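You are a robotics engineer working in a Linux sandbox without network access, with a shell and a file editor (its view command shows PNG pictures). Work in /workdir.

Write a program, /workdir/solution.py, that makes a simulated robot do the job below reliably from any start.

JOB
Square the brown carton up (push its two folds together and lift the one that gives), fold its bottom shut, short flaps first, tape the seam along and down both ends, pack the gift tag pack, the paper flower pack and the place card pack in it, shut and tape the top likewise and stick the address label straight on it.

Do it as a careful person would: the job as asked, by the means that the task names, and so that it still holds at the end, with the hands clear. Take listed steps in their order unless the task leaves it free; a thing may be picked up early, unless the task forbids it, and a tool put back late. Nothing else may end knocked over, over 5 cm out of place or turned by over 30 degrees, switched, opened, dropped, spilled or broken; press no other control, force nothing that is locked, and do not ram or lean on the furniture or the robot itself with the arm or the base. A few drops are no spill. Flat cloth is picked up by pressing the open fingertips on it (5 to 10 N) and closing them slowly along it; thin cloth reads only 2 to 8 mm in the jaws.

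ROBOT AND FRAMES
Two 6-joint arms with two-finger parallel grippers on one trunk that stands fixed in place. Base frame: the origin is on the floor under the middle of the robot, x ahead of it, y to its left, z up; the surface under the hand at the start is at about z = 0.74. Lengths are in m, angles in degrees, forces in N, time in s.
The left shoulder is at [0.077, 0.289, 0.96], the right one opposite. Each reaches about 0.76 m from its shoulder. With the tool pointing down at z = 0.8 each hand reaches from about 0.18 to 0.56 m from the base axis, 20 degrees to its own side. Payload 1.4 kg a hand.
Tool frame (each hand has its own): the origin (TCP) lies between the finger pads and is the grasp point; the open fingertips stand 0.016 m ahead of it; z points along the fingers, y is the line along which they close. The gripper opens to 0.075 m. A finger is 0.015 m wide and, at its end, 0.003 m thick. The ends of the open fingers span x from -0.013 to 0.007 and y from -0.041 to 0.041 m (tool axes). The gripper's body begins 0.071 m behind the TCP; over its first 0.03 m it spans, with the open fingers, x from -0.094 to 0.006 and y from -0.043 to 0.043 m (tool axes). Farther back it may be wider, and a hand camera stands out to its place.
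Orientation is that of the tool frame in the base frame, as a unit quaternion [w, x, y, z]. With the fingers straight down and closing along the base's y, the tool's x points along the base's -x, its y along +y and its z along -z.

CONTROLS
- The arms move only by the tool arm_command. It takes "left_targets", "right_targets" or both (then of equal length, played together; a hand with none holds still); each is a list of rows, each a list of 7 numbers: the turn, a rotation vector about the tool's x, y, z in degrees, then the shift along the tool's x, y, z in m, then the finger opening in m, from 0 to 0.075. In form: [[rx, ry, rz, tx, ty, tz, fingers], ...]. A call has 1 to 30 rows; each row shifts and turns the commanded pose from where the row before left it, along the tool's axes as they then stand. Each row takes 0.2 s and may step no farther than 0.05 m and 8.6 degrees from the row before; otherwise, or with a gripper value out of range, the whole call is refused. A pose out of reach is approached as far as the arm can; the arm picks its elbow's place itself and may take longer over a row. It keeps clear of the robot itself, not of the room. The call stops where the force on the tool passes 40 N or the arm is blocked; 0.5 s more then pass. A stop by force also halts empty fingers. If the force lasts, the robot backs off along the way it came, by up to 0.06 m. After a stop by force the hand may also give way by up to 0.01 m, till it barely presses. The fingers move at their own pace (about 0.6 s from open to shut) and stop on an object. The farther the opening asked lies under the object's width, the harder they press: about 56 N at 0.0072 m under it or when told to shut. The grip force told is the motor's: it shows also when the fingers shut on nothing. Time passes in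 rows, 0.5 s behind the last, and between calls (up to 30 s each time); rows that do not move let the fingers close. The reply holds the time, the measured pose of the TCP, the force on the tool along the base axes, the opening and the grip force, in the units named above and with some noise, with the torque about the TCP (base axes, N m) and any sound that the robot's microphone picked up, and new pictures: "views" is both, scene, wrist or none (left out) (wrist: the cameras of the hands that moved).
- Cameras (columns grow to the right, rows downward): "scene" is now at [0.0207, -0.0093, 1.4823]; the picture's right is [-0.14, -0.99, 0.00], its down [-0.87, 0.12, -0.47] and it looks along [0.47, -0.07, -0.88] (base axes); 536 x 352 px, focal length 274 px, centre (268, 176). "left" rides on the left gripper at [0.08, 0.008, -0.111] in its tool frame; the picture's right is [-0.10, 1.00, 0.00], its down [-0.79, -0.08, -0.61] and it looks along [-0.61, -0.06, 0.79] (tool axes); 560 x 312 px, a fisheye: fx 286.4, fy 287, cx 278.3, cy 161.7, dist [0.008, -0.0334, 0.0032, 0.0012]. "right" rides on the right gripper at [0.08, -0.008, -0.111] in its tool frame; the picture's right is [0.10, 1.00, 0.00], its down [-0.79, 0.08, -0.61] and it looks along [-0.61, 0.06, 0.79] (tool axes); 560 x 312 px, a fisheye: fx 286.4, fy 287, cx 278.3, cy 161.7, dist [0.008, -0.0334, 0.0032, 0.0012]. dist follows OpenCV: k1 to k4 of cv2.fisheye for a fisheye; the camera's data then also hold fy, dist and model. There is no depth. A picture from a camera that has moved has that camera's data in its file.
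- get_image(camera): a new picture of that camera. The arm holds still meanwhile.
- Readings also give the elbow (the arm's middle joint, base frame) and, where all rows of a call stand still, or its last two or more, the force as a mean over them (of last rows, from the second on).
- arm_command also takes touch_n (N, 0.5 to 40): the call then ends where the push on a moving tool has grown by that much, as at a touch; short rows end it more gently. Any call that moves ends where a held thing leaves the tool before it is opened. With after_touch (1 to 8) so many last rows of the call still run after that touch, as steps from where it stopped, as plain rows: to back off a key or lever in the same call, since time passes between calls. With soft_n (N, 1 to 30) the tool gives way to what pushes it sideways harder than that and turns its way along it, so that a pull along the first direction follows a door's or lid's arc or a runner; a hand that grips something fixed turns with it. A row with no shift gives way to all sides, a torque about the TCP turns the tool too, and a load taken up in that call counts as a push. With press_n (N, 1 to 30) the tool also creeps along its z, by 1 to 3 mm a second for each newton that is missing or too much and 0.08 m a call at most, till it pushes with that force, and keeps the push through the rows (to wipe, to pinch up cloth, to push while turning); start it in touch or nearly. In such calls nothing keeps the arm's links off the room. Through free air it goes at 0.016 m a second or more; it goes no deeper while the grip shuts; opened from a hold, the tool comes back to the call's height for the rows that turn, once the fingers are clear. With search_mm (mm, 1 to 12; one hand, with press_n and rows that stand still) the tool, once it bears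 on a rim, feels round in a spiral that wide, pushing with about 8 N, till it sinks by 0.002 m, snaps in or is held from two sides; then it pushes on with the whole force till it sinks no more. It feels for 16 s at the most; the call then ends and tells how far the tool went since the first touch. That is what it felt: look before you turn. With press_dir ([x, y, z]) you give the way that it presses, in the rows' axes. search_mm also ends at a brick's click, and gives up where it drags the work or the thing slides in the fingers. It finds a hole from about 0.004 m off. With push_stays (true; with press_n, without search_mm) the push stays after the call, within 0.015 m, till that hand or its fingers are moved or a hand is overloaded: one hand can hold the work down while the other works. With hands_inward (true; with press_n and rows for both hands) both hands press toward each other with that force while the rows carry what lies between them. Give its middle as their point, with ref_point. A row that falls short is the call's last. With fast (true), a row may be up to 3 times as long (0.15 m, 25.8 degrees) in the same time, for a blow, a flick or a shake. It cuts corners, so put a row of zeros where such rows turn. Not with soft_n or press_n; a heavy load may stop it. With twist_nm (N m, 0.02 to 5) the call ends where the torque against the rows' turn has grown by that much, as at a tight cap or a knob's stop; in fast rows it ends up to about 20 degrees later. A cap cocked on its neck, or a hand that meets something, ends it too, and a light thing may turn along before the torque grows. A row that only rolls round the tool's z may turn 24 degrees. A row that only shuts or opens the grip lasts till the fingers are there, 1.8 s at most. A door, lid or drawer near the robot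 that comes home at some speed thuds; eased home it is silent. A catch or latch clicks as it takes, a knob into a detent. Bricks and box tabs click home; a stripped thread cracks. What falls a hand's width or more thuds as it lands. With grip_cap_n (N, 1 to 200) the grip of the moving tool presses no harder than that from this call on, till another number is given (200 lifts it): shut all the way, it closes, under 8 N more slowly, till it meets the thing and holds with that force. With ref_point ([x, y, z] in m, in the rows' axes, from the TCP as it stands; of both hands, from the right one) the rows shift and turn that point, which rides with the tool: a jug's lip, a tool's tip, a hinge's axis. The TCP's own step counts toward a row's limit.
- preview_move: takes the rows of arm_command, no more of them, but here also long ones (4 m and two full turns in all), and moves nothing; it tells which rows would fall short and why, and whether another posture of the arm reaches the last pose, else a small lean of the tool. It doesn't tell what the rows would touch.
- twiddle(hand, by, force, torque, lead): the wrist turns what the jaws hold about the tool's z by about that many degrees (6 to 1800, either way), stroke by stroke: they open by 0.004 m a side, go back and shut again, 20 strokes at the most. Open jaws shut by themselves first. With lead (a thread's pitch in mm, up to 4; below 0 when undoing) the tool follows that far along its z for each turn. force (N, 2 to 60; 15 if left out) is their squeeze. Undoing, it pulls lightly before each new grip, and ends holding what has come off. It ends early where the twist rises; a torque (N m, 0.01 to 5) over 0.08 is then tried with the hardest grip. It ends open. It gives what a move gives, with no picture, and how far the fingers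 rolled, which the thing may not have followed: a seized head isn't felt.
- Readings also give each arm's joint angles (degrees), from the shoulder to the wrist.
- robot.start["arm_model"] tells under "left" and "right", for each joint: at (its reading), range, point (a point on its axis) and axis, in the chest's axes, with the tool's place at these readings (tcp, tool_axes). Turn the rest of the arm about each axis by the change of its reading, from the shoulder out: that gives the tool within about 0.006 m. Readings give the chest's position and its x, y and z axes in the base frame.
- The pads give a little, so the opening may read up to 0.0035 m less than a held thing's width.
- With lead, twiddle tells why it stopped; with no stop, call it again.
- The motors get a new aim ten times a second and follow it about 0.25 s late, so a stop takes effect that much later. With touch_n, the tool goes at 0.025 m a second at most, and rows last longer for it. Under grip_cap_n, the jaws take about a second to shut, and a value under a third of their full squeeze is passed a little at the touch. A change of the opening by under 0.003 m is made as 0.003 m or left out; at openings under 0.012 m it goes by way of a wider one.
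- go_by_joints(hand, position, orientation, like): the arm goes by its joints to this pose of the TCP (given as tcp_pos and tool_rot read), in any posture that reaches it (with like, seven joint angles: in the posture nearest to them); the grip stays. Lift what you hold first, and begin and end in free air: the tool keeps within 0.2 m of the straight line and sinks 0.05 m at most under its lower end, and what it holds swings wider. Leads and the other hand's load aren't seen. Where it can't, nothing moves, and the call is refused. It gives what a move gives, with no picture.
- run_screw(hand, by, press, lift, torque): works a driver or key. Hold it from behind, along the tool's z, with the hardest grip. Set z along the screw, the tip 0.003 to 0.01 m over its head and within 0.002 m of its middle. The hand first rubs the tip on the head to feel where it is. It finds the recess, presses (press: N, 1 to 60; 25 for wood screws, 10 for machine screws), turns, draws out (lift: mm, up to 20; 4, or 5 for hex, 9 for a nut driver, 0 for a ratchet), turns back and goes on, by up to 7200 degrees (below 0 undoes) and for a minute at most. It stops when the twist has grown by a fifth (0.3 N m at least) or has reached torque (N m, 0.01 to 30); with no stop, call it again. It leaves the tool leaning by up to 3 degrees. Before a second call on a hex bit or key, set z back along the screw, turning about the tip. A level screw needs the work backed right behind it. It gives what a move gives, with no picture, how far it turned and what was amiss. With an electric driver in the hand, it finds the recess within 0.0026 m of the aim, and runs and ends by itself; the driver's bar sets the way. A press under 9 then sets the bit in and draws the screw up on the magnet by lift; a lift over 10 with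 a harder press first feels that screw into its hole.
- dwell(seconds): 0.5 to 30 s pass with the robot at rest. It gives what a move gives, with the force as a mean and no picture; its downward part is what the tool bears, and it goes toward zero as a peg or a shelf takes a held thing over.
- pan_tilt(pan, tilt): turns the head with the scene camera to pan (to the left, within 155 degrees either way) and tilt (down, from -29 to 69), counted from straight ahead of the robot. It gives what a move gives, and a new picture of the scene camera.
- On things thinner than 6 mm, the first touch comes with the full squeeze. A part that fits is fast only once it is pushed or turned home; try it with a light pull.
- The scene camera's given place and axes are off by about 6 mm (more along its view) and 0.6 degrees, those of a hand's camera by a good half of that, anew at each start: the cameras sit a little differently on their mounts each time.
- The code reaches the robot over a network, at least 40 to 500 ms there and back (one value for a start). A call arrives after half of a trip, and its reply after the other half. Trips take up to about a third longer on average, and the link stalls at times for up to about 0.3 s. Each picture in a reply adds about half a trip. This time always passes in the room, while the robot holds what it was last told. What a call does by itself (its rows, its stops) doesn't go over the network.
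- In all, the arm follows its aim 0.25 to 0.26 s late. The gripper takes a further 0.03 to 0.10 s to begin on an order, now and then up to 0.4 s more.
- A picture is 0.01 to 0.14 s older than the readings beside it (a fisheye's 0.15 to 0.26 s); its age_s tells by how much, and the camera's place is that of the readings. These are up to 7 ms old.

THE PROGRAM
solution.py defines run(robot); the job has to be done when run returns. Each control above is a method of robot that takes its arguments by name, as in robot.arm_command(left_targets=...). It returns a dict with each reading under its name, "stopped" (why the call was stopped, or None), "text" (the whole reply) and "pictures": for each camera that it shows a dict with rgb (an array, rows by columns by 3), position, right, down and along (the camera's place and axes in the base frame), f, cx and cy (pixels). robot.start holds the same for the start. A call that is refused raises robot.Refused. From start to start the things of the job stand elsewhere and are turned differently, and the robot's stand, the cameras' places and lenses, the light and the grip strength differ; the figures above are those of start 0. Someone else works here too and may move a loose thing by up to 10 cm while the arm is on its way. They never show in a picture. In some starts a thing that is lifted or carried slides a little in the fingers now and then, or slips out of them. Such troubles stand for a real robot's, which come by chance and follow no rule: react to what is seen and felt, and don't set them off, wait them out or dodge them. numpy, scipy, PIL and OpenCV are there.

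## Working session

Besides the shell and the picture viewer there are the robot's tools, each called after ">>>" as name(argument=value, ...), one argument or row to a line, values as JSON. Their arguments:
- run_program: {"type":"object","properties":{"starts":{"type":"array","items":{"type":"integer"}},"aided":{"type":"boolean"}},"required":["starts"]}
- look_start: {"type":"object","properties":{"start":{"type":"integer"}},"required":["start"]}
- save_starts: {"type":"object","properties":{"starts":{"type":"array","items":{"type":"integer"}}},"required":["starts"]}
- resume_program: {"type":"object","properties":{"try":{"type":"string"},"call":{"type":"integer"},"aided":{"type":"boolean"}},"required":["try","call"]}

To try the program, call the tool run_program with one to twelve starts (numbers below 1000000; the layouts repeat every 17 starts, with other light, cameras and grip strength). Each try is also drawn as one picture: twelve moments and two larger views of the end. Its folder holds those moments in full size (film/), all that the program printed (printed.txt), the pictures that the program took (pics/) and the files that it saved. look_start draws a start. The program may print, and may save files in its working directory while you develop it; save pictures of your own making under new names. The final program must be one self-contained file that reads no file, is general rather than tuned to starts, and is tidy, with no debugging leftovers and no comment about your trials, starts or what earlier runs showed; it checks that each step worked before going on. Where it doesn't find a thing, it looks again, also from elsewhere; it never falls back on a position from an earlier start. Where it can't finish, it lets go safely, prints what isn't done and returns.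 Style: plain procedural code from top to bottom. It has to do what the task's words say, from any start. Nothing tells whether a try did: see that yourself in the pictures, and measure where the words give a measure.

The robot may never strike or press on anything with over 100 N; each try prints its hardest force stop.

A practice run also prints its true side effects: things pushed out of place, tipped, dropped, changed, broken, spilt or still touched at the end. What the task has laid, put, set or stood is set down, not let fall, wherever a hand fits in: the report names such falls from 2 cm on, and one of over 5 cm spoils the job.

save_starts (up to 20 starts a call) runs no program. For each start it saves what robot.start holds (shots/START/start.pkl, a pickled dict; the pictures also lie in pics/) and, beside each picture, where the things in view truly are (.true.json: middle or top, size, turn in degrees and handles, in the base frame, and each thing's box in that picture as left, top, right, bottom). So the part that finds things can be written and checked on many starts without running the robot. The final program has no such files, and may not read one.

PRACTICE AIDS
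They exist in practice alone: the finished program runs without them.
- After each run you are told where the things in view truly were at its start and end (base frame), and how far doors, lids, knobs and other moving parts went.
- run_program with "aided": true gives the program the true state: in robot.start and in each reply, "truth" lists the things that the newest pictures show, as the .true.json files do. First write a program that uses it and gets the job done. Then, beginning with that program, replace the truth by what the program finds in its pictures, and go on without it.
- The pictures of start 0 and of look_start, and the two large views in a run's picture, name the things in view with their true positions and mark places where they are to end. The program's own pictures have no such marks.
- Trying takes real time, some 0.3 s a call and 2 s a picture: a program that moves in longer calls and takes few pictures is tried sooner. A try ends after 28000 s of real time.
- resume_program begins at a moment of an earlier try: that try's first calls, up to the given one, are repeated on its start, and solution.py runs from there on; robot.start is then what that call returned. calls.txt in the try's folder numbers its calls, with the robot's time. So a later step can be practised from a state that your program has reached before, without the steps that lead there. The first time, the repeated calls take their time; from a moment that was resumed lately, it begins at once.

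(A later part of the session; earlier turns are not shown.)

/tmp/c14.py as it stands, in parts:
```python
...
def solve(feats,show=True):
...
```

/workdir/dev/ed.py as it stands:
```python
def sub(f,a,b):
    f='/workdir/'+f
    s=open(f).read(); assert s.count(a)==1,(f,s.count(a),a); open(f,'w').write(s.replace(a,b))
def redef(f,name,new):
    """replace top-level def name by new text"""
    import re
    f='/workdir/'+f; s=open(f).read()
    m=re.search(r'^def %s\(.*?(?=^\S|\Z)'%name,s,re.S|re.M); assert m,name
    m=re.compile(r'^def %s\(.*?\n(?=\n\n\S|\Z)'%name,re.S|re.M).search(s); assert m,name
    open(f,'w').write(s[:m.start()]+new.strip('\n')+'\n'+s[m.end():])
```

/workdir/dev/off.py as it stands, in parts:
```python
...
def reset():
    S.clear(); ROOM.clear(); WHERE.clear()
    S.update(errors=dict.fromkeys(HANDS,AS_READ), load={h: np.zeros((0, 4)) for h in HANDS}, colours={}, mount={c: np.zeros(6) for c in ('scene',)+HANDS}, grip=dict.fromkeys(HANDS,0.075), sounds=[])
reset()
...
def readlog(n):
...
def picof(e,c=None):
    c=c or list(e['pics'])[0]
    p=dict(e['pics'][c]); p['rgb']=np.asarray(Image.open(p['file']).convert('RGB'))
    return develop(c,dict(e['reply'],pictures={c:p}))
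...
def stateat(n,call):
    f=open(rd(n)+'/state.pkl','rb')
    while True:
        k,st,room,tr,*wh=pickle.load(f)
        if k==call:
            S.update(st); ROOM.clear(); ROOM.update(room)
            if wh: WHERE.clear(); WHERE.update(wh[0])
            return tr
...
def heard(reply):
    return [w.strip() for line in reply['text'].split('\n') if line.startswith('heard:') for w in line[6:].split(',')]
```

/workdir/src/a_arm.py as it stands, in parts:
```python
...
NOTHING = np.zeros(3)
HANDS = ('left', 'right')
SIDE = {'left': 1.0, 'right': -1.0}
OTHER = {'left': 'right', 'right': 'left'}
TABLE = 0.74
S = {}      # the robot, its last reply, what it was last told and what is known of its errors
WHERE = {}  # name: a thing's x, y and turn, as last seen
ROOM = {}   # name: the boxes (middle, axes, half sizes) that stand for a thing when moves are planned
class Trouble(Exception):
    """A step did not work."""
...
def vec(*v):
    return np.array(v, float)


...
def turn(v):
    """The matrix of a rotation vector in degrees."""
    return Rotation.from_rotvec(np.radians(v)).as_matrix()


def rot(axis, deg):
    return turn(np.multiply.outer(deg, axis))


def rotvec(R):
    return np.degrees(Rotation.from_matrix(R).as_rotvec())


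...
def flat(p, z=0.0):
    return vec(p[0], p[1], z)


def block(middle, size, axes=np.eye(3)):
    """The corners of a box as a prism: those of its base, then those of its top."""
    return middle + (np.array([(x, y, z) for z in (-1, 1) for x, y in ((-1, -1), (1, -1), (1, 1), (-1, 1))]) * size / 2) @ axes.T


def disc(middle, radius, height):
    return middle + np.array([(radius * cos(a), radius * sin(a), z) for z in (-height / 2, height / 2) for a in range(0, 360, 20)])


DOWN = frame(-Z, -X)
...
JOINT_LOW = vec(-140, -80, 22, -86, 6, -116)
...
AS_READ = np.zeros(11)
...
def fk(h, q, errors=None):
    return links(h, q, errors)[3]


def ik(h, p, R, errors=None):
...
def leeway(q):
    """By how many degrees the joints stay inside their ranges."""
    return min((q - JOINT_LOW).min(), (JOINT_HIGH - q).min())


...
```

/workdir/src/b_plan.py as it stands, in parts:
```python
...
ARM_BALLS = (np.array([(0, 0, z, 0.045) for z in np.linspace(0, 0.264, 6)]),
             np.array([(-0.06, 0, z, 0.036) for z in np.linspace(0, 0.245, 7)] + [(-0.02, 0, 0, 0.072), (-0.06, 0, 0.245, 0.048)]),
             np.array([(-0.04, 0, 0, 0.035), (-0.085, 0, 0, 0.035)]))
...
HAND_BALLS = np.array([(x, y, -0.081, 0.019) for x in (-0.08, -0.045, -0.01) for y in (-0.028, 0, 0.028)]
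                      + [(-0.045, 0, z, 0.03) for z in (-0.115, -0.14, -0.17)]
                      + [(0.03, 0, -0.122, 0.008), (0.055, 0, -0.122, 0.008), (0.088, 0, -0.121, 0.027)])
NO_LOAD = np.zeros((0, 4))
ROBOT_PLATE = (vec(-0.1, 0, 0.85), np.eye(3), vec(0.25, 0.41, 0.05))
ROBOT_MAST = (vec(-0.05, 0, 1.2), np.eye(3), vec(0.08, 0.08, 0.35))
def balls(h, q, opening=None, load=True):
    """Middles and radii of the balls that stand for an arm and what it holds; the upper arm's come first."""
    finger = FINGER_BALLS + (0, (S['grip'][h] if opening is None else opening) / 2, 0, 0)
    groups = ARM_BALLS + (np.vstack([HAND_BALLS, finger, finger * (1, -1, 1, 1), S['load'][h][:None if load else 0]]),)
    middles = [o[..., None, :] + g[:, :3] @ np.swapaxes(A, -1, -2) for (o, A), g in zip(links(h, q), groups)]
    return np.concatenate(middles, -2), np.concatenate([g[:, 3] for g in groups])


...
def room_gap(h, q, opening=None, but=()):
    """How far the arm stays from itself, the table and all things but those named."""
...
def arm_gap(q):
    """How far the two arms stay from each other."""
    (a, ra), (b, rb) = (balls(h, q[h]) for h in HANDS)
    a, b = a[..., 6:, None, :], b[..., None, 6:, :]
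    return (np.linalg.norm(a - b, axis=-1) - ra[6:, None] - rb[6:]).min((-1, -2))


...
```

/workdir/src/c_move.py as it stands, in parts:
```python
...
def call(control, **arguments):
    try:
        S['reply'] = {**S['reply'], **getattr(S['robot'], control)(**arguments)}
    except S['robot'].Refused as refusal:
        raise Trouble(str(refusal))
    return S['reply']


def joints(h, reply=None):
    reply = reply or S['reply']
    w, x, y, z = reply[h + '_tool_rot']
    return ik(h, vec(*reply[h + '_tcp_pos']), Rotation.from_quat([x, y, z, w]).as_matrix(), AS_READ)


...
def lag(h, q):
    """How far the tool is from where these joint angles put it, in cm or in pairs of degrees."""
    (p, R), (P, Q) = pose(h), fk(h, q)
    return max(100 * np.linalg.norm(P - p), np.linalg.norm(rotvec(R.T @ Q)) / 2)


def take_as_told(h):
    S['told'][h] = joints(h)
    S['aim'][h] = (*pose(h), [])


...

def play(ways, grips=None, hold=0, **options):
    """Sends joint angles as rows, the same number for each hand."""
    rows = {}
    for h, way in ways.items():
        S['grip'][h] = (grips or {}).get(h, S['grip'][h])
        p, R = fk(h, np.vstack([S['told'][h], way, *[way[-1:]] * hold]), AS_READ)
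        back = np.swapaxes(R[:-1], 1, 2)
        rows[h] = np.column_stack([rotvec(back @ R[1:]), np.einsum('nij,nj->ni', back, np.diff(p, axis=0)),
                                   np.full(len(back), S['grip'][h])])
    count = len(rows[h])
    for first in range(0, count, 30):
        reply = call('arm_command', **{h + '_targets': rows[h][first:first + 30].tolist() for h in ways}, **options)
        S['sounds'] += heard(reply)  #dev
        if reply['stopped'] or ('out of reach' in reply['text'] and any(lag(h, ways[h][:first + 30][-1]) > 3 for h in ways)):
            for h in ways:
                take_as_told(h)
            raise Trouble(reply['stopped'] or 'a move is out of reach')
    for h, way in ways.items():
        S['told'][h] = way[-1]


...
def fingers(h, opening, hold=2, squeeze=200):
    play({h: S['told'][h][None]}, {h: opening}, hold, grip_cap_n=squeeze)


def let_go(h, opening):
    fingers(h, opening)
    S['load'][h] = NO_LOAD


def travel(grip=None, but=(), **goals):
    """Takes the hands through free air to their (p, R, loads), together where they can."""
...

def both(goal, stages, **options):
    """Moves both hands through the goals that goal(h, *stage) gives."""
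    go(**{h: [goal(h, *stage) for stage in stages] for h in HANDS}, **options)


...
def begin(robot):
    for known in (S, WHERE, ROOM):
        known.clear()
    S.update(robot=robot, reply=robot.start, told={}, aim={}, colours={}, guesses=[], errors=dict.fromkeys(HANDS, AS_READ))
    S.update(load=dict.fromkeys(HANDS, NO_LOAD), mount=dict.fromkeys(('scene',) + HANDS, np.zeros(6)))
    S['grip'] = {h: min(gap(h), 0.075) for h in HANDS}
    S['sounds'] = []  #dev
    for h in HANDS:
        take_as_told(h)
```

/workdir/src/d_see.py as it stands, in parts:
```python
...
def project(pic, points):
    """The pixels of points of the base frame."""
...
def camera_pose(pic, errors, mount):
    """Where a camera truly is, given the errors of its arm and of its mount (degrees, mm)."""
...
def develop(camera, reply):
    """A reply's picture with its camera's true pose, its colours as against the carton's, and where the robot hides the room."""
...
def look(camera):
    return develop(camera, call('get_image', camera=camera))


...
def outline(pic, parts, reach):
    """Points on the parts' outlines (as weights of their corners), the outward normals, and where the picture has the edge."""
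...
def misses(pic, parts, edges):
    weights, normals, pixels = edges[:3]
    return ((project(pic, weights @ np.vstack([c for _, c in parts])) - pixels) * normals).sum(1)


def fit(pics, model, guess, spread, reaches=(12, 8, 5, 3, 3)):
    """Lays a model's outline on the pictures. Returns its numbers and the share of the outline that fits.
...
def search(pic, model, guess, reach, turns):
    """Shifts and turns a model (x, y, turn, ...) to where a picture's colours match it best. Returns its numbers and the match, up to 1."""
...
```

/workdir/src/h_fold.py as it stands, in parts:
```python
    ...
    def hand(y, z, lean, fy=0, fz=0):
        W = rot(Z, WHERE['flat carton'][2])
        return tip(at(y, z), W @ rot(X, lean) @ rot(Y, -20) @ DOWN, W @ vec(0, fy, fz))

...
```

```bash
cd /workdir; cat /tmp/c1.py; cat /tmp/g1.py; cat dev/x1.py; cat dev/dry.py
```

```text
exec(open('/workdir/dev/off.py').read())
class Rb: pass
for r in ('077_start40','077_start39','077_start38','077_start41','077_start36','077_start35','077_start0'):
    L=readlog(r); n=[e['n'] for e in L if 'scene' in e['pics'] and any('get_ready:782' in t for t in e['tags'])]
    out=[]
    for k in n:
        stateat(r,k-1); a=[e['n'] for e in L if 'scene' in e['pics'] and e['n']<k][-1]
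        S['robot']=Rb(); 
        stateat(r,0); q0=dict(S['told']); stateat(r,k-1)
        st={}
        for h in HANDS:
            p,R=fk(h,q0[h],AS_READ); x,y,z,w=Rotation.from_matrix(R).as_quat(); st[h+'_tcp_pos']=p; st[h+'_tool_rot']=[w,x,y,z]
        S['robot'].start=st
        pics=[picof(e) for e in L if a<e['n']<=k and e['pics']]
        n_e=[len(carton_edges(p)[0]) for p in pics]
        if r=='077_start40' and k==n[0]: save(tile([np.hstack([p['rgb'][::2,::2],np.dstack([(colour_map(p,'brown')[::2,::2]*127+128).astype(np.uint8)]*3)]) for p in pics],2))
        ok=solve_errors(pics); out.append((ok,S['seen'][1:],n_e))
    print(r,out)
exec(open('/workdir/dev/off.py').read())
land=[(0.491,-0.621,60),(0.566,-0.504,86),(0.517,-0.626,112),(0.595,-0.658,91),(0.504,-0.693,84),(0.524,-0.649,101),(0.52,-0.695,96),(0.51,-0.69,120),(0.45,-0.55,130),(0.58,-0.6,70),(0.4,-0.6,100)]
h=math.degrees(math.atan2(-0.585+0.3,0.32))+78; park=np.r_[(vec(0.38,-0.585,0)-rot(Z,h)@HANDLE)[:2],h]
print(park)
for g in land:
    v=np.r_[(flat(g)+rot(Z,g[2])@vec(0.141,-0.05,0))[:2],g[2]]
    out=[]
    for flip,lean,x in [(0,0,-0.2),(0,20,-0.2),(0,38,-0.2),(180,15,-0.19),(180,0,-0.19),(180,-15,-0.2),(180,-30,-0.22),(180,-40,-0.24)]:
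        row=[]
        for aside in (0,-20,-35):
            R=rot(X,aside)@rot(Y,-lean)@rot(Z,flip)@DOWN; at=vec(x,0.033,-0.005)
            row.append('%d/%d'%tuple(np.clip([leeway(ik('right',o+G@at,G@R)) for o,G in (lying(v,0.02),lying(park,0.02))],-9,9)))
        out.append(' '.join(row))
    print(g,'|'.join(out))


def rel(name):
    look('scene')
    t = TRUTH[name]; p, R = pose('right')
    return ((vec(*t['centre']) - p) @ R * 1000).round().astype(int).tolist()


def landed(name):
    S['load']['right'] = np.zeros((0, 4))
    fingers('right', 0.075)
    p, R = pose('right')
    go(right=[(p + Z * 0.03, R, [])])
    travel(**AWAY)
    look('scene')
    t = TRUTH[name]
    print('#%d landed' % S['robot'].n, {k: v for k, v in t.items() if k in ('centre', 'yaw', 'tilt', 'foot_top_z')}, S['sounds'])
    S['sounds'].clear()
    if t['centre'][2] > 0.7:
        ROOM['dropped' + name] = [(vec(*t['centre']), np.eye(3), vec(0.1, 0.1, 0.06) if 'gun' in name else vec(0.04, 0.04, 0.03))]
        views = viewpoints('right', vec(*t['centre']), 0.22, 0.3, 40)
        for q in varied(views, joints('right'), 3 if 'gun' in name else 1):
            look_from('right', q)
        travel(**AWAY)


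def run(robot):
    begin(robot)
    get_ready()
    rng = np.random.default_rng(int(WHERE['gun'][0] * 1e6))
    park = parking_place()
    rim = vec(0.43, -0.17, 0.833)
    axes = frame(-X, vec(0, 0.105, -1))
    try:
        take_gun(park)
        lay_gun(park)
        for k in range(5):
            take_gun()
            parked = WHERE['gun']
            swing_gun(rim + vec(0, -0.22, 0.055), axes)
            go(right=[gun_goal(rim + vec(0, -0.02, 0.05), axes)])
            a = rel('blue tape gun')
            go(right=[gun_goal(rim + vec(0, -0.23, 0.055), axes)], step=0.02)
            print(a, rel('blue tape gun'), end=' ')
            if k == 4:
                t = rng.uniform(0, 0.75)
                (s, first), (to, last) = roller(), lying(parked, 0.045)
                go(right=[gun_goal(s + (to - s) * u, first @ turn(rotvec(first.T @ last) * u)) for u in np.linspace(0, t, 8)], step=0.04)
                print('\ndrop at %.2f' % t)
                fingers('right', 0.06)
                break
            swing_gun(*lying(parked, 0.045))
            lay_gun(parked)
    except Trouble as e:
        print('\nTROUBLE t%.0f' % S['reply']['t'], str(e)[:70], pose('right')[0].round(3))
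    landed('blue tape gun')
    name = max(PACKS, key=lambda n: best_grip(n, WHERE[n])[0])
    if best_grip(name, WHERE[name])[0] < 2:
        slide(name)
    try:
        for k in range(4):
            half = best_grip(name, WHERE[name])[1]
            if not take_pack(name, half):
                print('missed', name)
                continue
            v = WHERE[name] + (0, 0, half)
            a = rel(name)
            travel(right=(vec(0.42, -0.2, 0.93), rot(Y, -15) @ rot(Z, -90) @ DOWN, []))
            print(a, rel(name), end=' ')
            look('right')
            if k == 3:
                break
            travel(right=pack_goal(name, v, 0.05))
            go(right=[pack_goal(name, v, 0.01), pack_goal(name, v, 0)], step=0.015)
            let_go('right', 0.072)
            go(right=[pack_goal(name, v, 0.08)])
            note(name, WHERE[name])
    except Trouble as e:
        print('\nTROUBLE t%.0f' % S['reply']['t'], str(e)[:70], pose('right')[0].round(3))
    landed(name)
# dry run: mock robot, no vision. usage: exec this, then dry(k, fn)
exec(open('/workdir/dev/off.py').read())
import sys
class Mock:
    def __init__(s,k):
        s.start=pickle.load(open('/workdir/shots/%d/start.pkl'%k,'rb')); s.t=0; s.n=0
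        s.P={h:fk(h,joints(h,s.start),AS_READ) for h in HANDS}; s.g=dict.fromkeys(HANDS,0.075)
    def rep(s):
        r={'stopped':None,'text':'','t':s.t}; s.n+=1
        for h in HANDS:
            x,y,z,w=Rotation.from_matrix(s.P[h][1]).as_quat()
            r.update({h+'_tcp_pos':s.P[h][0],h+'_tool_rot':[w,x,y,z],h+'_finger_gap':max(s.g[h],MOCKGAP.get(h,0.002)),h+'_ft_force':[0,0,0],h+'_gripper_force':50})
        return r
    def arm_command(s,**kw):
        for h in HANDS:
            rows=kw.get(h+'_targets',[])
            assert len(rows)<=30
            for r in rows:
                r=np.array(r); assert np.linalg.norm(r[:3])<=8.6 and np.linalg.norm(r[3:6])<=0.05 and 0<=r[6]<=0.075,r
                p,R=s.P[h]; s.P[h]=(p+R@r[3:6],R@turn(r[:3])); s.g[h]=r[6]
            if rows: n=len(rows)
        s.t+=0.2*n+0.8
        return s.rep()
    def dwell(s,seconds): s.t+=seconds+0.3; return s.rep()
    def get_image(s,camera): s.t+=0.45; return s.rep()
MOCKGAP={}; STAT={}
def who():
    fr=sys._getframe(2)
    while fr.f_code.co_name in ('go','both','travel','approach','<dictcomp>','<listcomp>','<genexpr>','play','fingers','order_for','_play','_order','within_reach'): fr=fr.f_back
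    return fr.f_code.co_name
def stat(key,v):
    d=STAT.setdefault(key,{}); 
    if K not in d or v[0]<d[K][0]: d[K]=v
_order0,_play0=order_for,play
def order_for(h,p,R,loads):
    return _order0(h,p,R,loads)
_reach0=within_reach
def within_reach(h,p,R,pivot,low=JOINT_LOW,high=JOINT_HIGH):
    q=_reach0(h,p,R,pivot,low,high); m=np.minimum(q-low,high-q); j=m.argmin(); P,Q=fk(h,q); e=np.linalg.norm(P+Q@pivot-p-R@pivot)*1000
    stat((who(),h,'lee'),(-round(float(np.linalg.norm(rotvec(R.T@Q)))),'J%d%s%s'%(j+1,'-' if q[j]-low[j]<high[j]-q[j] else '+','!%d'%e if e>2 else '')))
    return q
def play(ways,grips=None,hold=0,**o):
    w=who()
    for h,way in ways.items():
        m,r=balls(h,way,(grips or {}).get(h)); m,r=m[:,3:],r[3:]
        for name in ROOM:
            if 'carton' not in name and not (name in DRYBUT.get(w,())): d=np.min([outside(m,b)-r for b in ROOM[name]],0).min(0); stat((w,h,'room'),(round(1000*float(d.min())),name[:4]+str(d.argmin()+3)))
        d=(outside(m,ROBOT_PLATE)-r).min(0); stat((w,h,'room'),(round(1000*float(d.min())),'plate%d'%(d.argmin()+3)))
    n=len(way); stat((w,'both','arms'),(round(1000*float(arm_gap({h:ways.get(h,np.tile(S['told'][h],(n,1))) for h in HANDS}).min())),''))
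    return _play0(ways,grips,hold,**o)
DRYBUT={}
def look(c): call('get_image',camera=c)
def locate(*a): return True
def has_moved(*a): look('scene'); return False
def watch(*a,**k):
    travel(grip=0.075, **{h: lookout(h) for h in HANDS}); [look(c) for c in 'abc']
GUNS={10:(0.52,-0.64,5),11:(0.54,-0.56,0),14:(0.49,-0.58,10),15:(0.36,-0.41,0),16:(0.48,-0.55,25)}
def dry(k,fn):
    global K
    K=k; reset(); T=LAY[k]; begin(Mock(k))
    c=T['brown carton']; note('flat carton',np.r_[(flat(c['centre'])-rot(Z,c['yaw']+90)@Y*0.075)[:2],c['yaw']+90])
    g=T.get('blue tape gun'); g=(*g['centre'][:2],g['yaw']) if g else GUNS[k]
    note('gun',np.r_[(flat(g)+rot(Z,g[2])@vec(0.141,-0.05,0))[:2],g[2]])
    t=T['address label']; note('feeder',np.r_[(flat(t['centre'])+rot(Z,t['yaw']+90)@X*0.033)[:2],t['yaw']+90])
    for n in PACKS: note(n,np.r_[T[n]['centre'][:2],wrap(T[n]['yaw'],180)])
    far, edge = max(0.58, WHERE['flat carton'][0] + 0.21), WHERE['feeder'][1] - 0.08
    ROOM['beyond'] = [(vec(far + 0.14, edge - 0.3, 0.835), rot(Y, 23), vec(0.09, 0.3, 0.19)),
                      (vec(WHERE['feeder'][0] + 0.35, 0.3, TABLE), np.eye(3), vec(0.2, 0.3, 0.09)),
                      (vec(0.4, min(-0.77, WHERE['gun'][1] - 0.3) - 0.1, 1), np.eye(3), vec(1, 0.1, 1))]
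    S['told']={h:ik(h,*AWAY[h][:2]) for h in HANDS}; S['aim']=dict(AWAY); S['robot'].P={h:AWAY[h][:2] for h in HANDS}
    try: fn()
    except Trouble as e:
        import traceback; print(k,'TROUBLE',e,[(f.name,f.lineno) for f in traceback.extract_tb(e.__traceback__)][1:4])
    return round(S['robot'].t)
def summary(lee=-3,room=15,arms=15):
    for key,d in STAT.items():
        bad={k:v for k,v in d.items() if v[0]<{'lee':lee,'room':room,'arms':arms}[key[2]]}
        if bad: print(*key,' '.join('%d:%d%s'%(k,*v) for k,v in bad.items()))
```

```bash
cd /workdir; cat > /tmp/e1.py <<'EOF'
exec(open('/workdir/dev/ed.py').read())
sub('src/b_plan.py',"NO_LOAD = np.zeros((0, 4))\n","")
sub('src/b_plan.py',"""    groups = ARM_BALLS + (np.vstack([HAND_BALLS, finger, finger * (1, -1, 1, 1), S['load'][h][:None if load else 0]]),)""",
"""    groups = ARM_BALLS + (np.vstack([HAND_BALLS, finger, finger * (1, -1, 1, 1), *LOAD_BALLS.get(load and S['held'][h], ())]),)""")
redef('src/c_move.py','play','''
def play(ways, grips=None, hold=0, **options):
    """Sends joint angles as rows, the same number for each hand."""
    ways = {h: np.vstack([way, *[way[-1:]] * hold]) for h, way in ways.items()}
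    S['grip'].update(grips or {})
    for first in range(0, max(len(way) for way in ways.values()), 30):
        for h, way in ways.items():
            p, R = fk(h, np.vstack([S['told'][h], way[first:first + 30]]), AS_READ)
            back = np.swapaxes(R[:-1], 1, 2)
            options[h + '_targets'] = np.column_stack([rotvec(back @ R[1:]), np.einsum('nij,nj->ni', back, np.diff(p, axis=0)),
                                                       np.full(len(back), S['grip'][h])]).tolist()
        reply = call('arm_command', **options)
        S['sounds'] += heard(reply)  #dev
        S['told'].update({h: way[:first + 30][-1] for h, way in ways.items()})
        if reply['stopped'] or ('out of reach' in reply['text'] and any(lag(h, S['told'][h]) > 3 for h in ways)):
            for h in ways:
                take_as_told(h)
            raise Trouble(reply['stopped'] or 'a move is out of reach')
''')
sub('src/c_move.py',"""    fingers(h, opening)
    S['load'][h] = NO_LOAD""","""    S['held'][h] = None
    fingers(h, opening)""")
sub('src/c_move.py',"S.update(load=dict.fromkeys(HANDS, NO_LOAD), mount=","S.update(held=dict.fromkeys(HANDS), mount=")
sub('src/c_move.py','''def both(goal, stages, **options):''','''def aim_as_told():
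    S['aim'] = {h: (*fk(h, S['told'][h]), []) for h in HANDS}


def both(goal, stages, **options):''')
sub('dev/off.py',"load={h: np.zeros((0, 4)) for h in HANDS}","held=dict.fromkeys(HANDS), guesses=[]")
EOF
python3 /tmp/e1.py; cat /tmp/w1.py; cat /tmp/w4.py; ls runs/076_start9 runs/076_start9/film; python3 dev/v.py 076_start9 2 1 s-1 l-1 r-1 f-1
```

```text
exec(open('/workdir/dev/off.py').read())
import sys
exec(open('/workdir/dev/diag.py').read().split('def cmp_thing')[0])
def watches(r):
    L=readlog(r); out=[]
    for i,e in enumerate(L):
        if 'scene' in e['pics'] and any(t.startswith('watch') for t in e['tags']) and i+2<len(L) and 'left' in L[i+1]['pics']:
            out.append((e['n'],[t for t in e['tags'] if t.split(':')[0] not in('call','look','watch','<listcomp>')][0],L[i:i+3]))
    return out
def true_v(T):
    c=T['brown carton']; a=[t['now'] if 'back' not in n else 180 - t['now'] for n, t in T.items() if n.endswith('wall')]
    if S['stance']=='lying': m=flat(c['centre']) + rot(Z, c['yaw']) @ X * 0.076 * cos(a[0])
    else: m=flat(c['centre']) + rot(Z, c['yaw']) @ Y * (0.0755 if c['centre'][2] > 0.83 else -0.0755)
    return m,c['yaw']+90,a[0]-90
if __name__=='__main__' and len(sys.argv)>1:
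  for r in sys.argv[1:]:
    for n,tag,E in watches(r):
        T=stateat(r,n+2); v=WHERE['carton'].copy(); T=stateat(r,n+2)
        T2=stateat(r,n+3) if True else 0
        seen=S['seen']; v=WHERE['carton']
        m,yaw,sh=true_v(T)
        print(r[4:],n,tag,S['stance'],seen[1:] if seen[0]=='carton' else '',((v[:2]-m[:2])*1000).round(),wrap(v[2]-yaw,180).round(1),'sh',v[3].round(1),round(sh,1),v[4:].round().astype(int),' '.join(sorted(['%s%s%.0f' % (k.split()[2][0], k.split()[3][0].upper(), t['now']) for k, t in T.items() if 'flap' in k], key=lambda s: s[1] + s[0])))
__name__='x'
exec(open('/tmp/w1.py').read())
def true_v(T):
    c=T['brown carton']; a=[t['now'] if 'back' not in n else 180 - t['now'] for n, t in T.items() if n.endswith('wall')]
    if S['stance']=='lying' and len(WHERE['carton'])>8: m=flat(c['centre']) + rot(Z, c['yaw']) @ X * 0.076 * cos(a[0])
    elif S['stance']=='lying': m=flat(c['centre'])
    else:
        s=(1 if c['centre'][2] > 0.83 else -1); m=flat(c['centre']) + rot(Z, c['yaw']) @ vec(0.076*cos(a[0]),0.077*s,0)
    return m,c['yaw']+90,a[0]-90
for r in sys.argv[1:]:
    out=[]
    for n,tag,E in watches(r):
        try: T=stateat(r,n+2)
        except EOFError: continue
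        v=WHERE['carton'].copy(); pics=[picof(e) for e in E]
        m,yaw,sh=true_v(T); t0=time.time()
        w,share=fit(pics,carton_model,v,np.r_[0.01,0.01,5,2,[4]*(len(v)-4)],(12,12,8,5,3,3))
        out.append('%d %.2f %s%.0f'%(n,share,((w[:2]-m[:2])*1000).round().astype(int),wrap(w[2]-yaw,180)))
    print(r,' | '.join(out),time.time()-t0)
runs/076_start9:
calls.txt
film
film.png
log.pkl
pics
printed.txt
solution.py
state.pkl

runs/076_start9/film:
00_0s.png
01_93s.png
02_168s.png
03_309s.png
04_367s.png
05_467s.png
06_553s.png
07_669s.png
08_729s.png
09_753s.png
10_813s.png
11_895s.png
/workdir/runs/076_start9 124 (1280, 800)
```

View /workdir/pics/a.png

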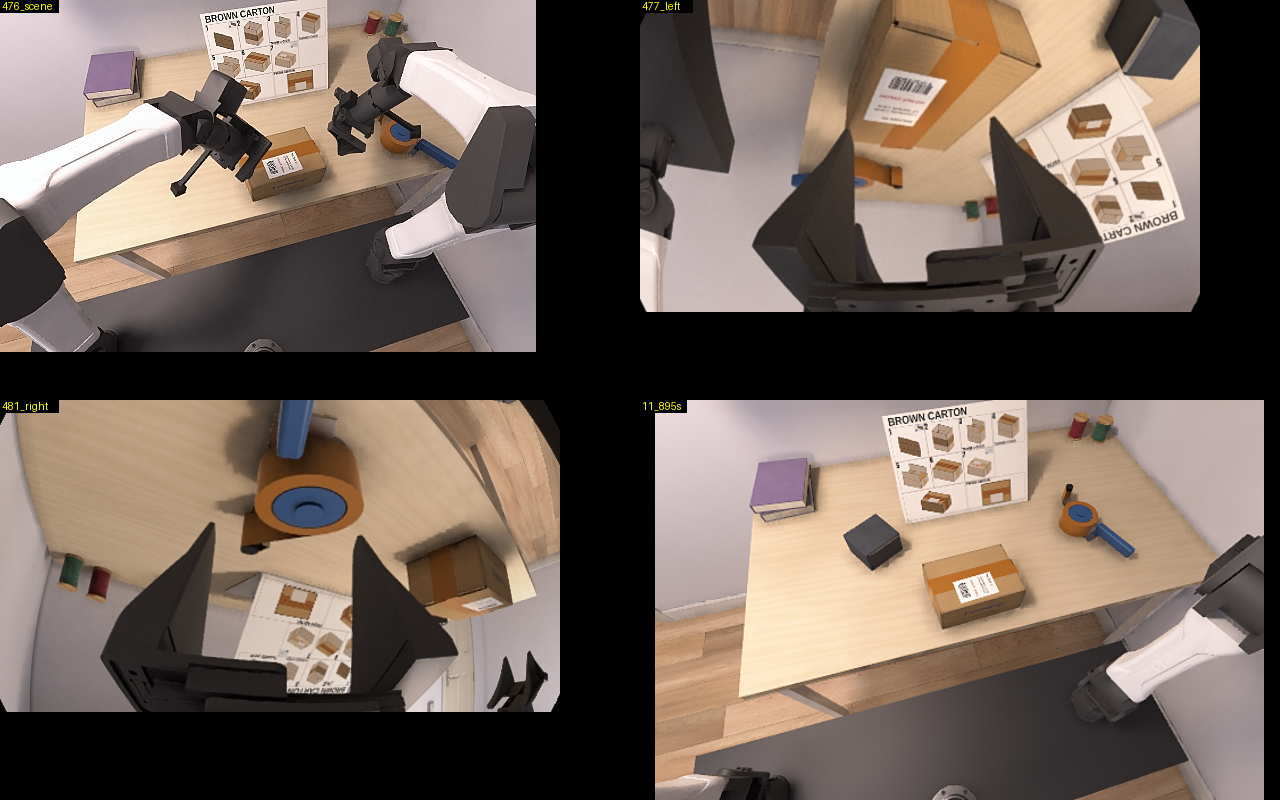

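```bash
cd /workdir; cat > src/e_things.py <<'EOF'


# ---------------------------------------------------------------- the things

PACKS = {'gift tag pack': ('pink', vec(0.092, 0.056, 0.024)),
         'paper flower pack': ('green', vec(0.08, 0.056, 0.034)),
         'place card pack': ('blue', vec(0.096, 0.054, 0.03))}
GUN_HEIGHT = 0.769
HANDLE, ROLL = vec(-0.195, 0.033, -0.007), vec(-0.108, 0.0575, 0)
GUN_PARTS = [('navy', block(vec(-0.235, 0.033, 0), vec(0.12, 0.024, 0.032))), ('orange', disc(ROLL, 0.055, 0.05)),
             (None, disc(ROLL + Z * 0.025, 0.034, 0.002)), (None, disc(NOTHING, 0.0125, 0.05))]
SHAPES = {name: [(colour, block(Z * (TABLE + size[2] / 2), size)), (None, block(Z * (TABLE + size[2]), size * (0.84, 0.76, 0.01)))]
          for name, (colour, size) in PACKS.items()}
SHAPES['feeder'] = [('black', block(vec(0, 0, 0.777), vec(0.118, 0.12, 0.074))), ('white', block(vec(-0.033, 0, 0.815), vec(0.1, 0.064, 0.0005)))]
SHAPES['gun'] = [(colour, corners + Z * GUN_HEIGHT) for colour, corners in GUN_PARTS]
SHAPES['standing gun'] = [(colour, (corners - ROLL) @ (rot(Y, -21) @ rot(X, -90)).T + Z * (TABLE + 0.055)) for colour, corners in GUN_PARTS]
SHAPES['flat carton'] = [('brown', block(vec(0, y, z), vec(*size), rot(X, slope))) for y, z, size, slope in (
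    (0.075, 0.742, (0.243, 0.214, 0.003), 0), (0.075, 0.742, (0.091, 0.222, 0.004), 0), (0.11, 0.7475, (0.237, 0.146, 0.003), -2),
    (0.11, 0.7475, (0.091, 0.152, 0.004), -2), (-0.11, 0.7465, (0.237, 0.146, 0.003), 0), (-0.075, 0.7505, (0.243, 0.214, 0.003), 0),
    (-0.075, 0.7495, (0.091, 0.222, 0.006), 0))]
USUAL_AREA = {'flat carton': (0.42, -0.2, 0), 'gun': (0.55, -0.45, 0), 'feeder': (0.5, 0.05, 0), **dict.fromkeys(PACKS, (0.38, 0.05, 0))}
LOAD_BALLS = {'label': [(0, 0, z, 0.035) for z in (0.035, 0.075)], **dict.fromkeys(PACKS, [(x, 0, 0.012, 0.028) for x in (-0.025, 0, 0.025)])}
AWAY = {h: (vec(0.15, SIDE[h] * 0.54, 1.0), rot(Z, SIDE[h] * 70) @ DOWN, []) for h in HANDS}


def placed(parts, v, up=0.0):
    return [(colour, corners @ rot(Z, v[2]).T + flat(v, up)) for colour, corners in parts]


def model_of(name, up=0.0):
    return lambda v: placed(SHAPES[name], v, up)


def note(name, v, parts=None):
    """Keeps where a thing is, and the room that it takes."""
    WHERE[name] = np.array(v, float)
    W = rot(Z, v[2])
    ROOM[name] = [(flat(v) + W @ (c.min(0) + c.max(0)) / 2, W, np.ptp(c, axis=0) / 2) for _, c in parts or SHAPES[name]]


def sight(model, pic, guess, reach, turns):
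    """Where a picture shows a model near a guess, and how surely; 0 if it does not show it."""
    v, match = search(pic, model, vec(*guess), reach, turns)
    if np.linalg.norm(v[:2] - guess[:2]) > 0.04:
        v, match = search(pic, model, v, 0.03, (-12, -6, 0, 6, 12))
    v, share = fit([pic], model, v, (0.01, 0.01, 6), (5, 4, 3, 3))
    S['seen'] = ('thing', round(float(match), 2), round(share, 2))  #dev
    return v, (match + share) * (match >= 0.2 and share >= 0.15)


def locate(name, pic, guess, reach, turns):
    """Finds a thing near a guess and notes it. Tells whether it was there."""
    v, sure = sight(model_of(name), pic, guess, reach, turns)
    if sure:
        note(name, v)
    return sure > 0


def every_turn(name):
    return {'flat carton': np.arange(-90, 90, 7.5), **dict.fromkeys(PACKS, np.arange(-90, 90, 15))}.get(name, np.arange(-180, 180, 15))


def survey(pic):
    """Finds the things on the table."""
    for name, middle in USUAL_AREA.items():
        locate(name, pic, middle, 0.35, every_turn(name))
EOF
cat > src/f_survey.py <<'EOF'


# ---------------------------------------------------------------- getting to know the room and the robot's errors

CAMERA = vec(0.08, 0, -0.111)
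HEAD = (-15, 60)


def viewpoints(h, target, near, far, lean=55):
    """Sets of joint angles, clear of everything, from which the hand's camera has the target in view."""
    azimuth, tilt, distance, roll = np.random.default_rng(0).uniform((0, 0, near, 0), (360, lean, far, 360), (4000, 4)).T
    sights = rot(Z, azimuth) @ rot(Y, tilt) @ rot(Z, roll) @ DOWN
    tools = sights @ rot(Y, 22)
    q = [ik(h, p, R) for p, R in zip(target - sights[:, :, 2] * distance[:, None] - tools @ CAMERA, tools)]
    q = np.array([angles for angles in q if leeway(angles) > 6] + [JOINT_LOW])
    q = q[:-1][((room_gap(h, q) > 0.05) & (arm_gap({h: q, OTHER[h]: joints(OTHER[h])}) > 0.07))[:-1]]
    if len(q) == 0:
        raise Trouble('no place for the hand to look from')
    return q


def varied(q, start, count):
    """Some of these postures, as unlike each other as can be, in an order that makes short ways."""
    weights, chosen, order = (1.5, 1.5, 1, 1, 1, 0.6), [q[0]], [start]
    while len(chosen) < min(count, len(q)):
        chosen.append(q[np.linalg.norm((q[:, None] - np.array(chosen)) * weights, axis=2).min(1).argmax()])
    while chosen:
        order.append(chosen.pop(int(np.argmin([np.linalg.norm(order[-1] - angles) for angles in chosen]))))
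    return order[1:]


def look_from(h, goal):
    travel(grip=0.075, **{h: goal})
    fingers(h, 0.075, hold=0)
    return look(h)


def look_round(h, target, count):
    """Pictures of a target with the hand's camera, from several sides."""
    for q in varied(viewpoints(h, target, 0.3, 0.42), joints(h), count):
        yield look_from(h, (*fk(h, q), []))


def look_along(h, target, way):
    """A near picture of a target with the hand's camera, taken about in that direction."""
    views = viewpoints(h, target, 0.2, 0.28, 70)
    p, R = fk(h, views)
    sights = target - p - R @ CAMERA
    best = np.argmax(sights @ way / np.linalg.norm(sights, axis=1) - 0.002 * np.linalg.norm(views - joints(h), axis=1))
    return look_from(h, (p[best], R[best], []))


def turn_head(pan, tilt):
    return develop('scene', call('pan_tilt', pan=pan, tilt=tilt))


def carton_edges(pic, guess, least):
    """Points on the flat carton's outline, in its own frame, with the normals and pixels of their edges in the picture."""
    def model(v):
        return placed([(colour, (c - Z * TABLE) @ turn(vec(*v[4:], 0)).T + Z * (TABLE + v[3])) for colour, c in SHAPES['flat carton']], v)
    v, _ = search(pic, model, np.r_[guess, 0, 0, 0], 0.07, (-12, -8, -4, 0, 4, 8, 12))
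    v, share = fit([pic], model, v, (0.02, 0.02, 4, 0.025, 5, 5), (24, 16, 12, 8, 5, 3, 3))
    weights, normals, pixels, _ = outline(pic, model(v), 3)
    good = np.abs(misses(pic, model(v), (weights, normals, pixels))) < (1.5 if share > least else 0)
    return weights[good] @ np.vstack([c for _, c in SHAPES['flat carton']]), normals[good], pixels[good]


def solve_errors(pics):
    """The errors of the arms and of the cameras' mounts that make all pictures of the flat carton agree.

    Where the hands begin, their readings are taken to be right within a few millimetres."""
    first = {h: joints(h, S['robot'].start) for h in HANDS}
    usual = np.r_[[0, 0.8, 0, 0, 0, 0, 0, 0, 0, 0, -0.8] * 2, np.zeros(18), WHERE['flat carton']]
    spread = np.r_[[0.5, 0.6, 0.6, 2.5, 1.3, 3.5, 14, 7, 6, 0.35, 0.6] * 2, [0.25, 0.25, 0.15, 2.2, 2.2, 2.2] * 2,
                   0.45, 0.45, 0.2, 2.5, 2.5, 4, 0.03, 0.03, 3]

    def unpack(x):
        x = usual + x * spread
        return dict(zip(HANDS, x[:22].reshape(2, 11))), dict(zip(HANDS + ('scene',), x[22:40].reshape(3, 6))), x[40:]

    def corrected(errors, mount):
        return [{**pic, **camera_pose(pic, errors, mount[pic['camera']])} for pic in pics]

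    def residuals(x):
        errors, mount, v = unpack(x)
        return np.concatenate([(fk(h, first[h], errors[h])[0] - fk(h, first[h], AS_READ)[0]) / (0.0025, 0.0035, 0.003) for h in HANDS]
                              + [((project(pic, points @ rot(Z, v[2]).T + flat(v)) - pixels) * normals).sum(1)
                                 for pic, (points, normals, pixels) in zip(corrected(errors, mount), edges)])
    x = np.zeros(len(spread))
    for least in (0.55, 0.45, 0.45):
        errors, mount, v = unpack(x)
        edges = [carton_edges(pic, v, least) for pic in corrected(errors, mount)]
        for scale in (30, 10, 3, 2, 2):
            r = residuals(x)
            J = np.column_stack([residuals(x + d) - r for d in np.eye(len(x)) * 0.01]) * 100
            w = np.r_[np.ones(6), 0.015 / (1 + (r[6:] / scale) ** 2)]
            x -= np.linalg.solve(J.T @ (J * w[:, None]) + np.eye(len(x)), J.T @ (w * r) + x)
        used = [pic['camera'] for pic, e in zip(pics, edges) if len(e[0]) > 40]
        if len(used) == len(pics):
            break
    S['seen'] = ('calibration', used.count('left'), used.count('right'), round(float(np.median(np.abs(r))), 2))  #dev
    if min(used.count(h) for h in HANDS) < 3 or 'scene' not in used or np.median(np.abs(r)) > 1.3:
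        raise Trouble('the pictures of the carton do not agree')
    S['errors'], S['mount'], v = unpack(x)
    note('flat carton', v)
    aim_as_told()


def note_surroundings():
    """The leaflet, other things and a wall stand behind and beside the work; the hands keep out of there."""
    far, edge = max(0.58, WHERE['flat carton'][0] + 0.21), WHERE['feeder'][1] - 0.08
    ROOM['beyond'] = [(vec(far + 0.14, edge - 0.3, 0.835), rot(Y, 23), vec(0.09, 0.3, 0.19)),
                      (vec(WHERE['feeder'][0] + 0.35, 0.3, TABLE), np.eye(3), vec(0.2, 0.3, 0.09)),
                      (vec(0.4, min(-0.77, WHERE['gun'][1] - 0.3) - 0.1, 1), np.eye(3), vec(1, 0.1, 1))]


def look_over():
    """Looks the table over, from several head poses if need be."""
    WHERE.clear()
    ROOM.clear()
    ROOM['beyond'] = [(vec(0.45, 0, TABLE), np.eye(3), vec(0.3, 0.7, 0.08)), (vec(0.4, -0.87, 1), np.eye(3), vec(1, 0.1, 1))]
    travel(**AWAY)
    locate('flat carton', turn_head(*HEAD), USUAL_AREA['flat carton'], 0.35, every_turn('flat carton'))
    S['colours'].clear()
    survey(develop('scene', S['reply']))
    for head in ((5, 66), (-35, 56), (-15, 48)):
        if len(WHERE) < len(USUAL_AREA):
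            survey(turn_head(*head))
            survey(turn_head(*HEAD))
    for name in ('flat carton', 'gun', 'feeder'):
        if name not in WHERE:
            raise Trouble('the %s is not found' % name)
    note_surroundings()


def calibrate():
    """Finds the things, then learns from pictures of the flat carton how far the arms and cameras are off."""
    look_over()
    before, pics = WHERE['flat carton'], []
    for h in HANDS:
        pics += look_round(h, flat(before, TABLE), 6 + 2 * S['attempt'])
        travel(**{h: AWAY[h]})
    pics.append(look('scene'))
    if not locate('flat carton', pics[-1], before, 0.12, (-8, 0, 8)) or np.any(np.abs(WHERE['flat carton'] - before) > (0.004, 0.004, 1.5)):
        raise Trouble('the flat carton has moved')
    solve_errors(pics)
    survey(develop('scene', S['reply']))


def find_again(name, hands=HANDS):
    """Takes the hands out of the way and looks for a thing all over the table: with the head, then with their cameras."""
    guess = WHERE.get(name, USUAL_AREA[name])
    travel(**{h: AWAY[h] for h in hands})
    if locate(name, look('scene'), guess, 0.35, every_turn(name)):
        return
    found = any(locate(name, turn_head(*head), guess, 0.35, every_turn(name)) for head in ((-40, 56), (10, 64)))
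    turn_head(*HEAD)
    for h in hands:
        found = found or any(locate(name, pic, guess, 0.25, every_turn(name)) for pic in look_round(h, flat(guess, TABLE), 4))
        travel(**{h: AWAY[h]})
    if not found:
        raise Trouble('the %s is not found' % name)


def find_packs():
    for name in PACKS:
        if name not in WHERE:
            find_again(name)
    S['table edge'] = min(WHERE['flat carton'][0] - 0.12, *(WHERE[name][0] - 0.035 for name in PACKS))


def reach_over(h, name, hover):
    """Brings a hand over a thing and finds that with the hand's camera. Tells whether it is still about where it was."""
    before = WHERE[name]
    if locate(name, look_from(h, hover), before, 0.11, (-24, -12, 0, 12, 24)):
        return np.all(np.abs(WHERE[name] - before) < (0.025, 0.025, 20))
    find_again(name, [h])
    stayed = np.all(np.abs(WHERE[name] - before) < (0.008, 0.008, 8))
    if stayed:
        travel(**{h: hover})
    return stayed
EOF
cat > /tmp/c1.py <<'EOF'
exec(open('/workdir/dev/off.py').read())
import sys
class Rb: pass
for r in sys.argv[1:]:
    L=readlog(r); sc=[e for e in L if 'scene' in e['pics'] and any(t.startswith('get_ready') for t in e['tags']) and not any(t.startswith('survey_all') for t in e['tags'])]
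    out=[]
    for k in [e['n'] for e in sc]:
        stateat(r,k-1); a=[e['n'] for e in L if 'scene' in e['pics'] and e['n']<k][-1]
        S['robot']=Rb(); 
        stateat(r,0); q0=dict(S['told']); stateat(r,k+1); old={h:S['errors'][h].copy() for h in HANDS}; stateat(r,k-1)
        st={}
        for h in HANDS:
            p,R=fk(h,q0[h],AS_READ); x,y,z,w=Rotation.from_matrix(R).as_quat(); st[h+'_tcp_pos']=p; st[h+'_tool_rot']=[w,x,y,z]
        S['robot'].start=st
        pics=[picof(e) for e in L if a<e['n']<=k and e['pics']]
        t0=time.time()
        try: solve_errors(pics); ok=True
        except Trouble: ok=False
        d=[]
        for h in HANDS:
            q=ik(h,vec(0.43,-0.17+SIDE[h]*0.1,0.8),rot(X,-SIDE[h]*30)@DOWN); d.append(((fk(h,q)[0]-vec(0,0,0)-fk(h,q,AS_READ)[0])*1000).round().astype(int).tolist())
            d.append(((fk(h,q,old[h])[0]-fk(h,q,AS_READ)[0])*1000).round().astype(int).tolist())
        print(r,ok,len(pics),S['seen'][1:],'t%.0f'%(time.time()-t0),d)
EOF
python3 /tmp/c1.py 077_start40 077_start39 077_start38 077_start41 077_start36 077_start35 077_start0 076_start9 076_start10 076_start15
```

```text
077_start40 True 13 (5, 6, 0.86) t8 [[4, 15, -9], [0, 0, 0], [0, 1, 0], [0, 0, 0]]
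077_start40 True 17 (8, 8, 0.57) t7 [[2, 16, -13], [0, 0, 0], [1, 1, 0], [0, 0, 0]]
077_start40 True 21 (10, 10, 0.6) t9 [[2, 16, -13], [0, 16, -12], [1, 1, 0], [2, 0, 0]]
077_start39 True 13 (6, 6, 0.52) t3 [[-2, -10, -5], [-2, -10, -5], [-1, 0, -2], [-1, 0, -1]]
077_start38 True 13 (6, 6, 0.53) t6 [[0, 13, -2], [0, 13, -1], [1, 3, 0], [1, 2, 0]]
077_start41 True 13 (6, 6, 0.48) t6 [[2, 3, -9], [2, 3, -9], [2, -1, 1], [2, -1, 1]]
077_start36 True 13 (6, 6, 0.46) t3 [[0, 6, -3], [0, 6, -3], [2, 1, 2], [1, 1, 2]]
077_start35 True 13 (6, 6, 0.56) t5 [[-5, -10, 2], [-5, -9, 1], [-2, -3, -1], [-2, -3, 0]]
077_start0 True 13 (6, 6, 0.55) t6 [[0, 7, -5], [0, 7, -5], [0, 0, 0], [-1, 0, 0]]
076_start9 True 13 (6, 6, 0.55) t3 [[1, 6, -4], [2, 6, -3], [0, -1, 0], [0, -1, 0]]
076_start10 True 13 (6, 6, 0.64) t6 [[3, 11, -6], [3, 12, -6], [-1, 1, -1], [0, 1, -1]]
076_start15 True 13 (6, 6, 0.48) t6 [[0, -3, 2], [0, -3, 2], [2, -1, 2], [2, -1, 2]]
```

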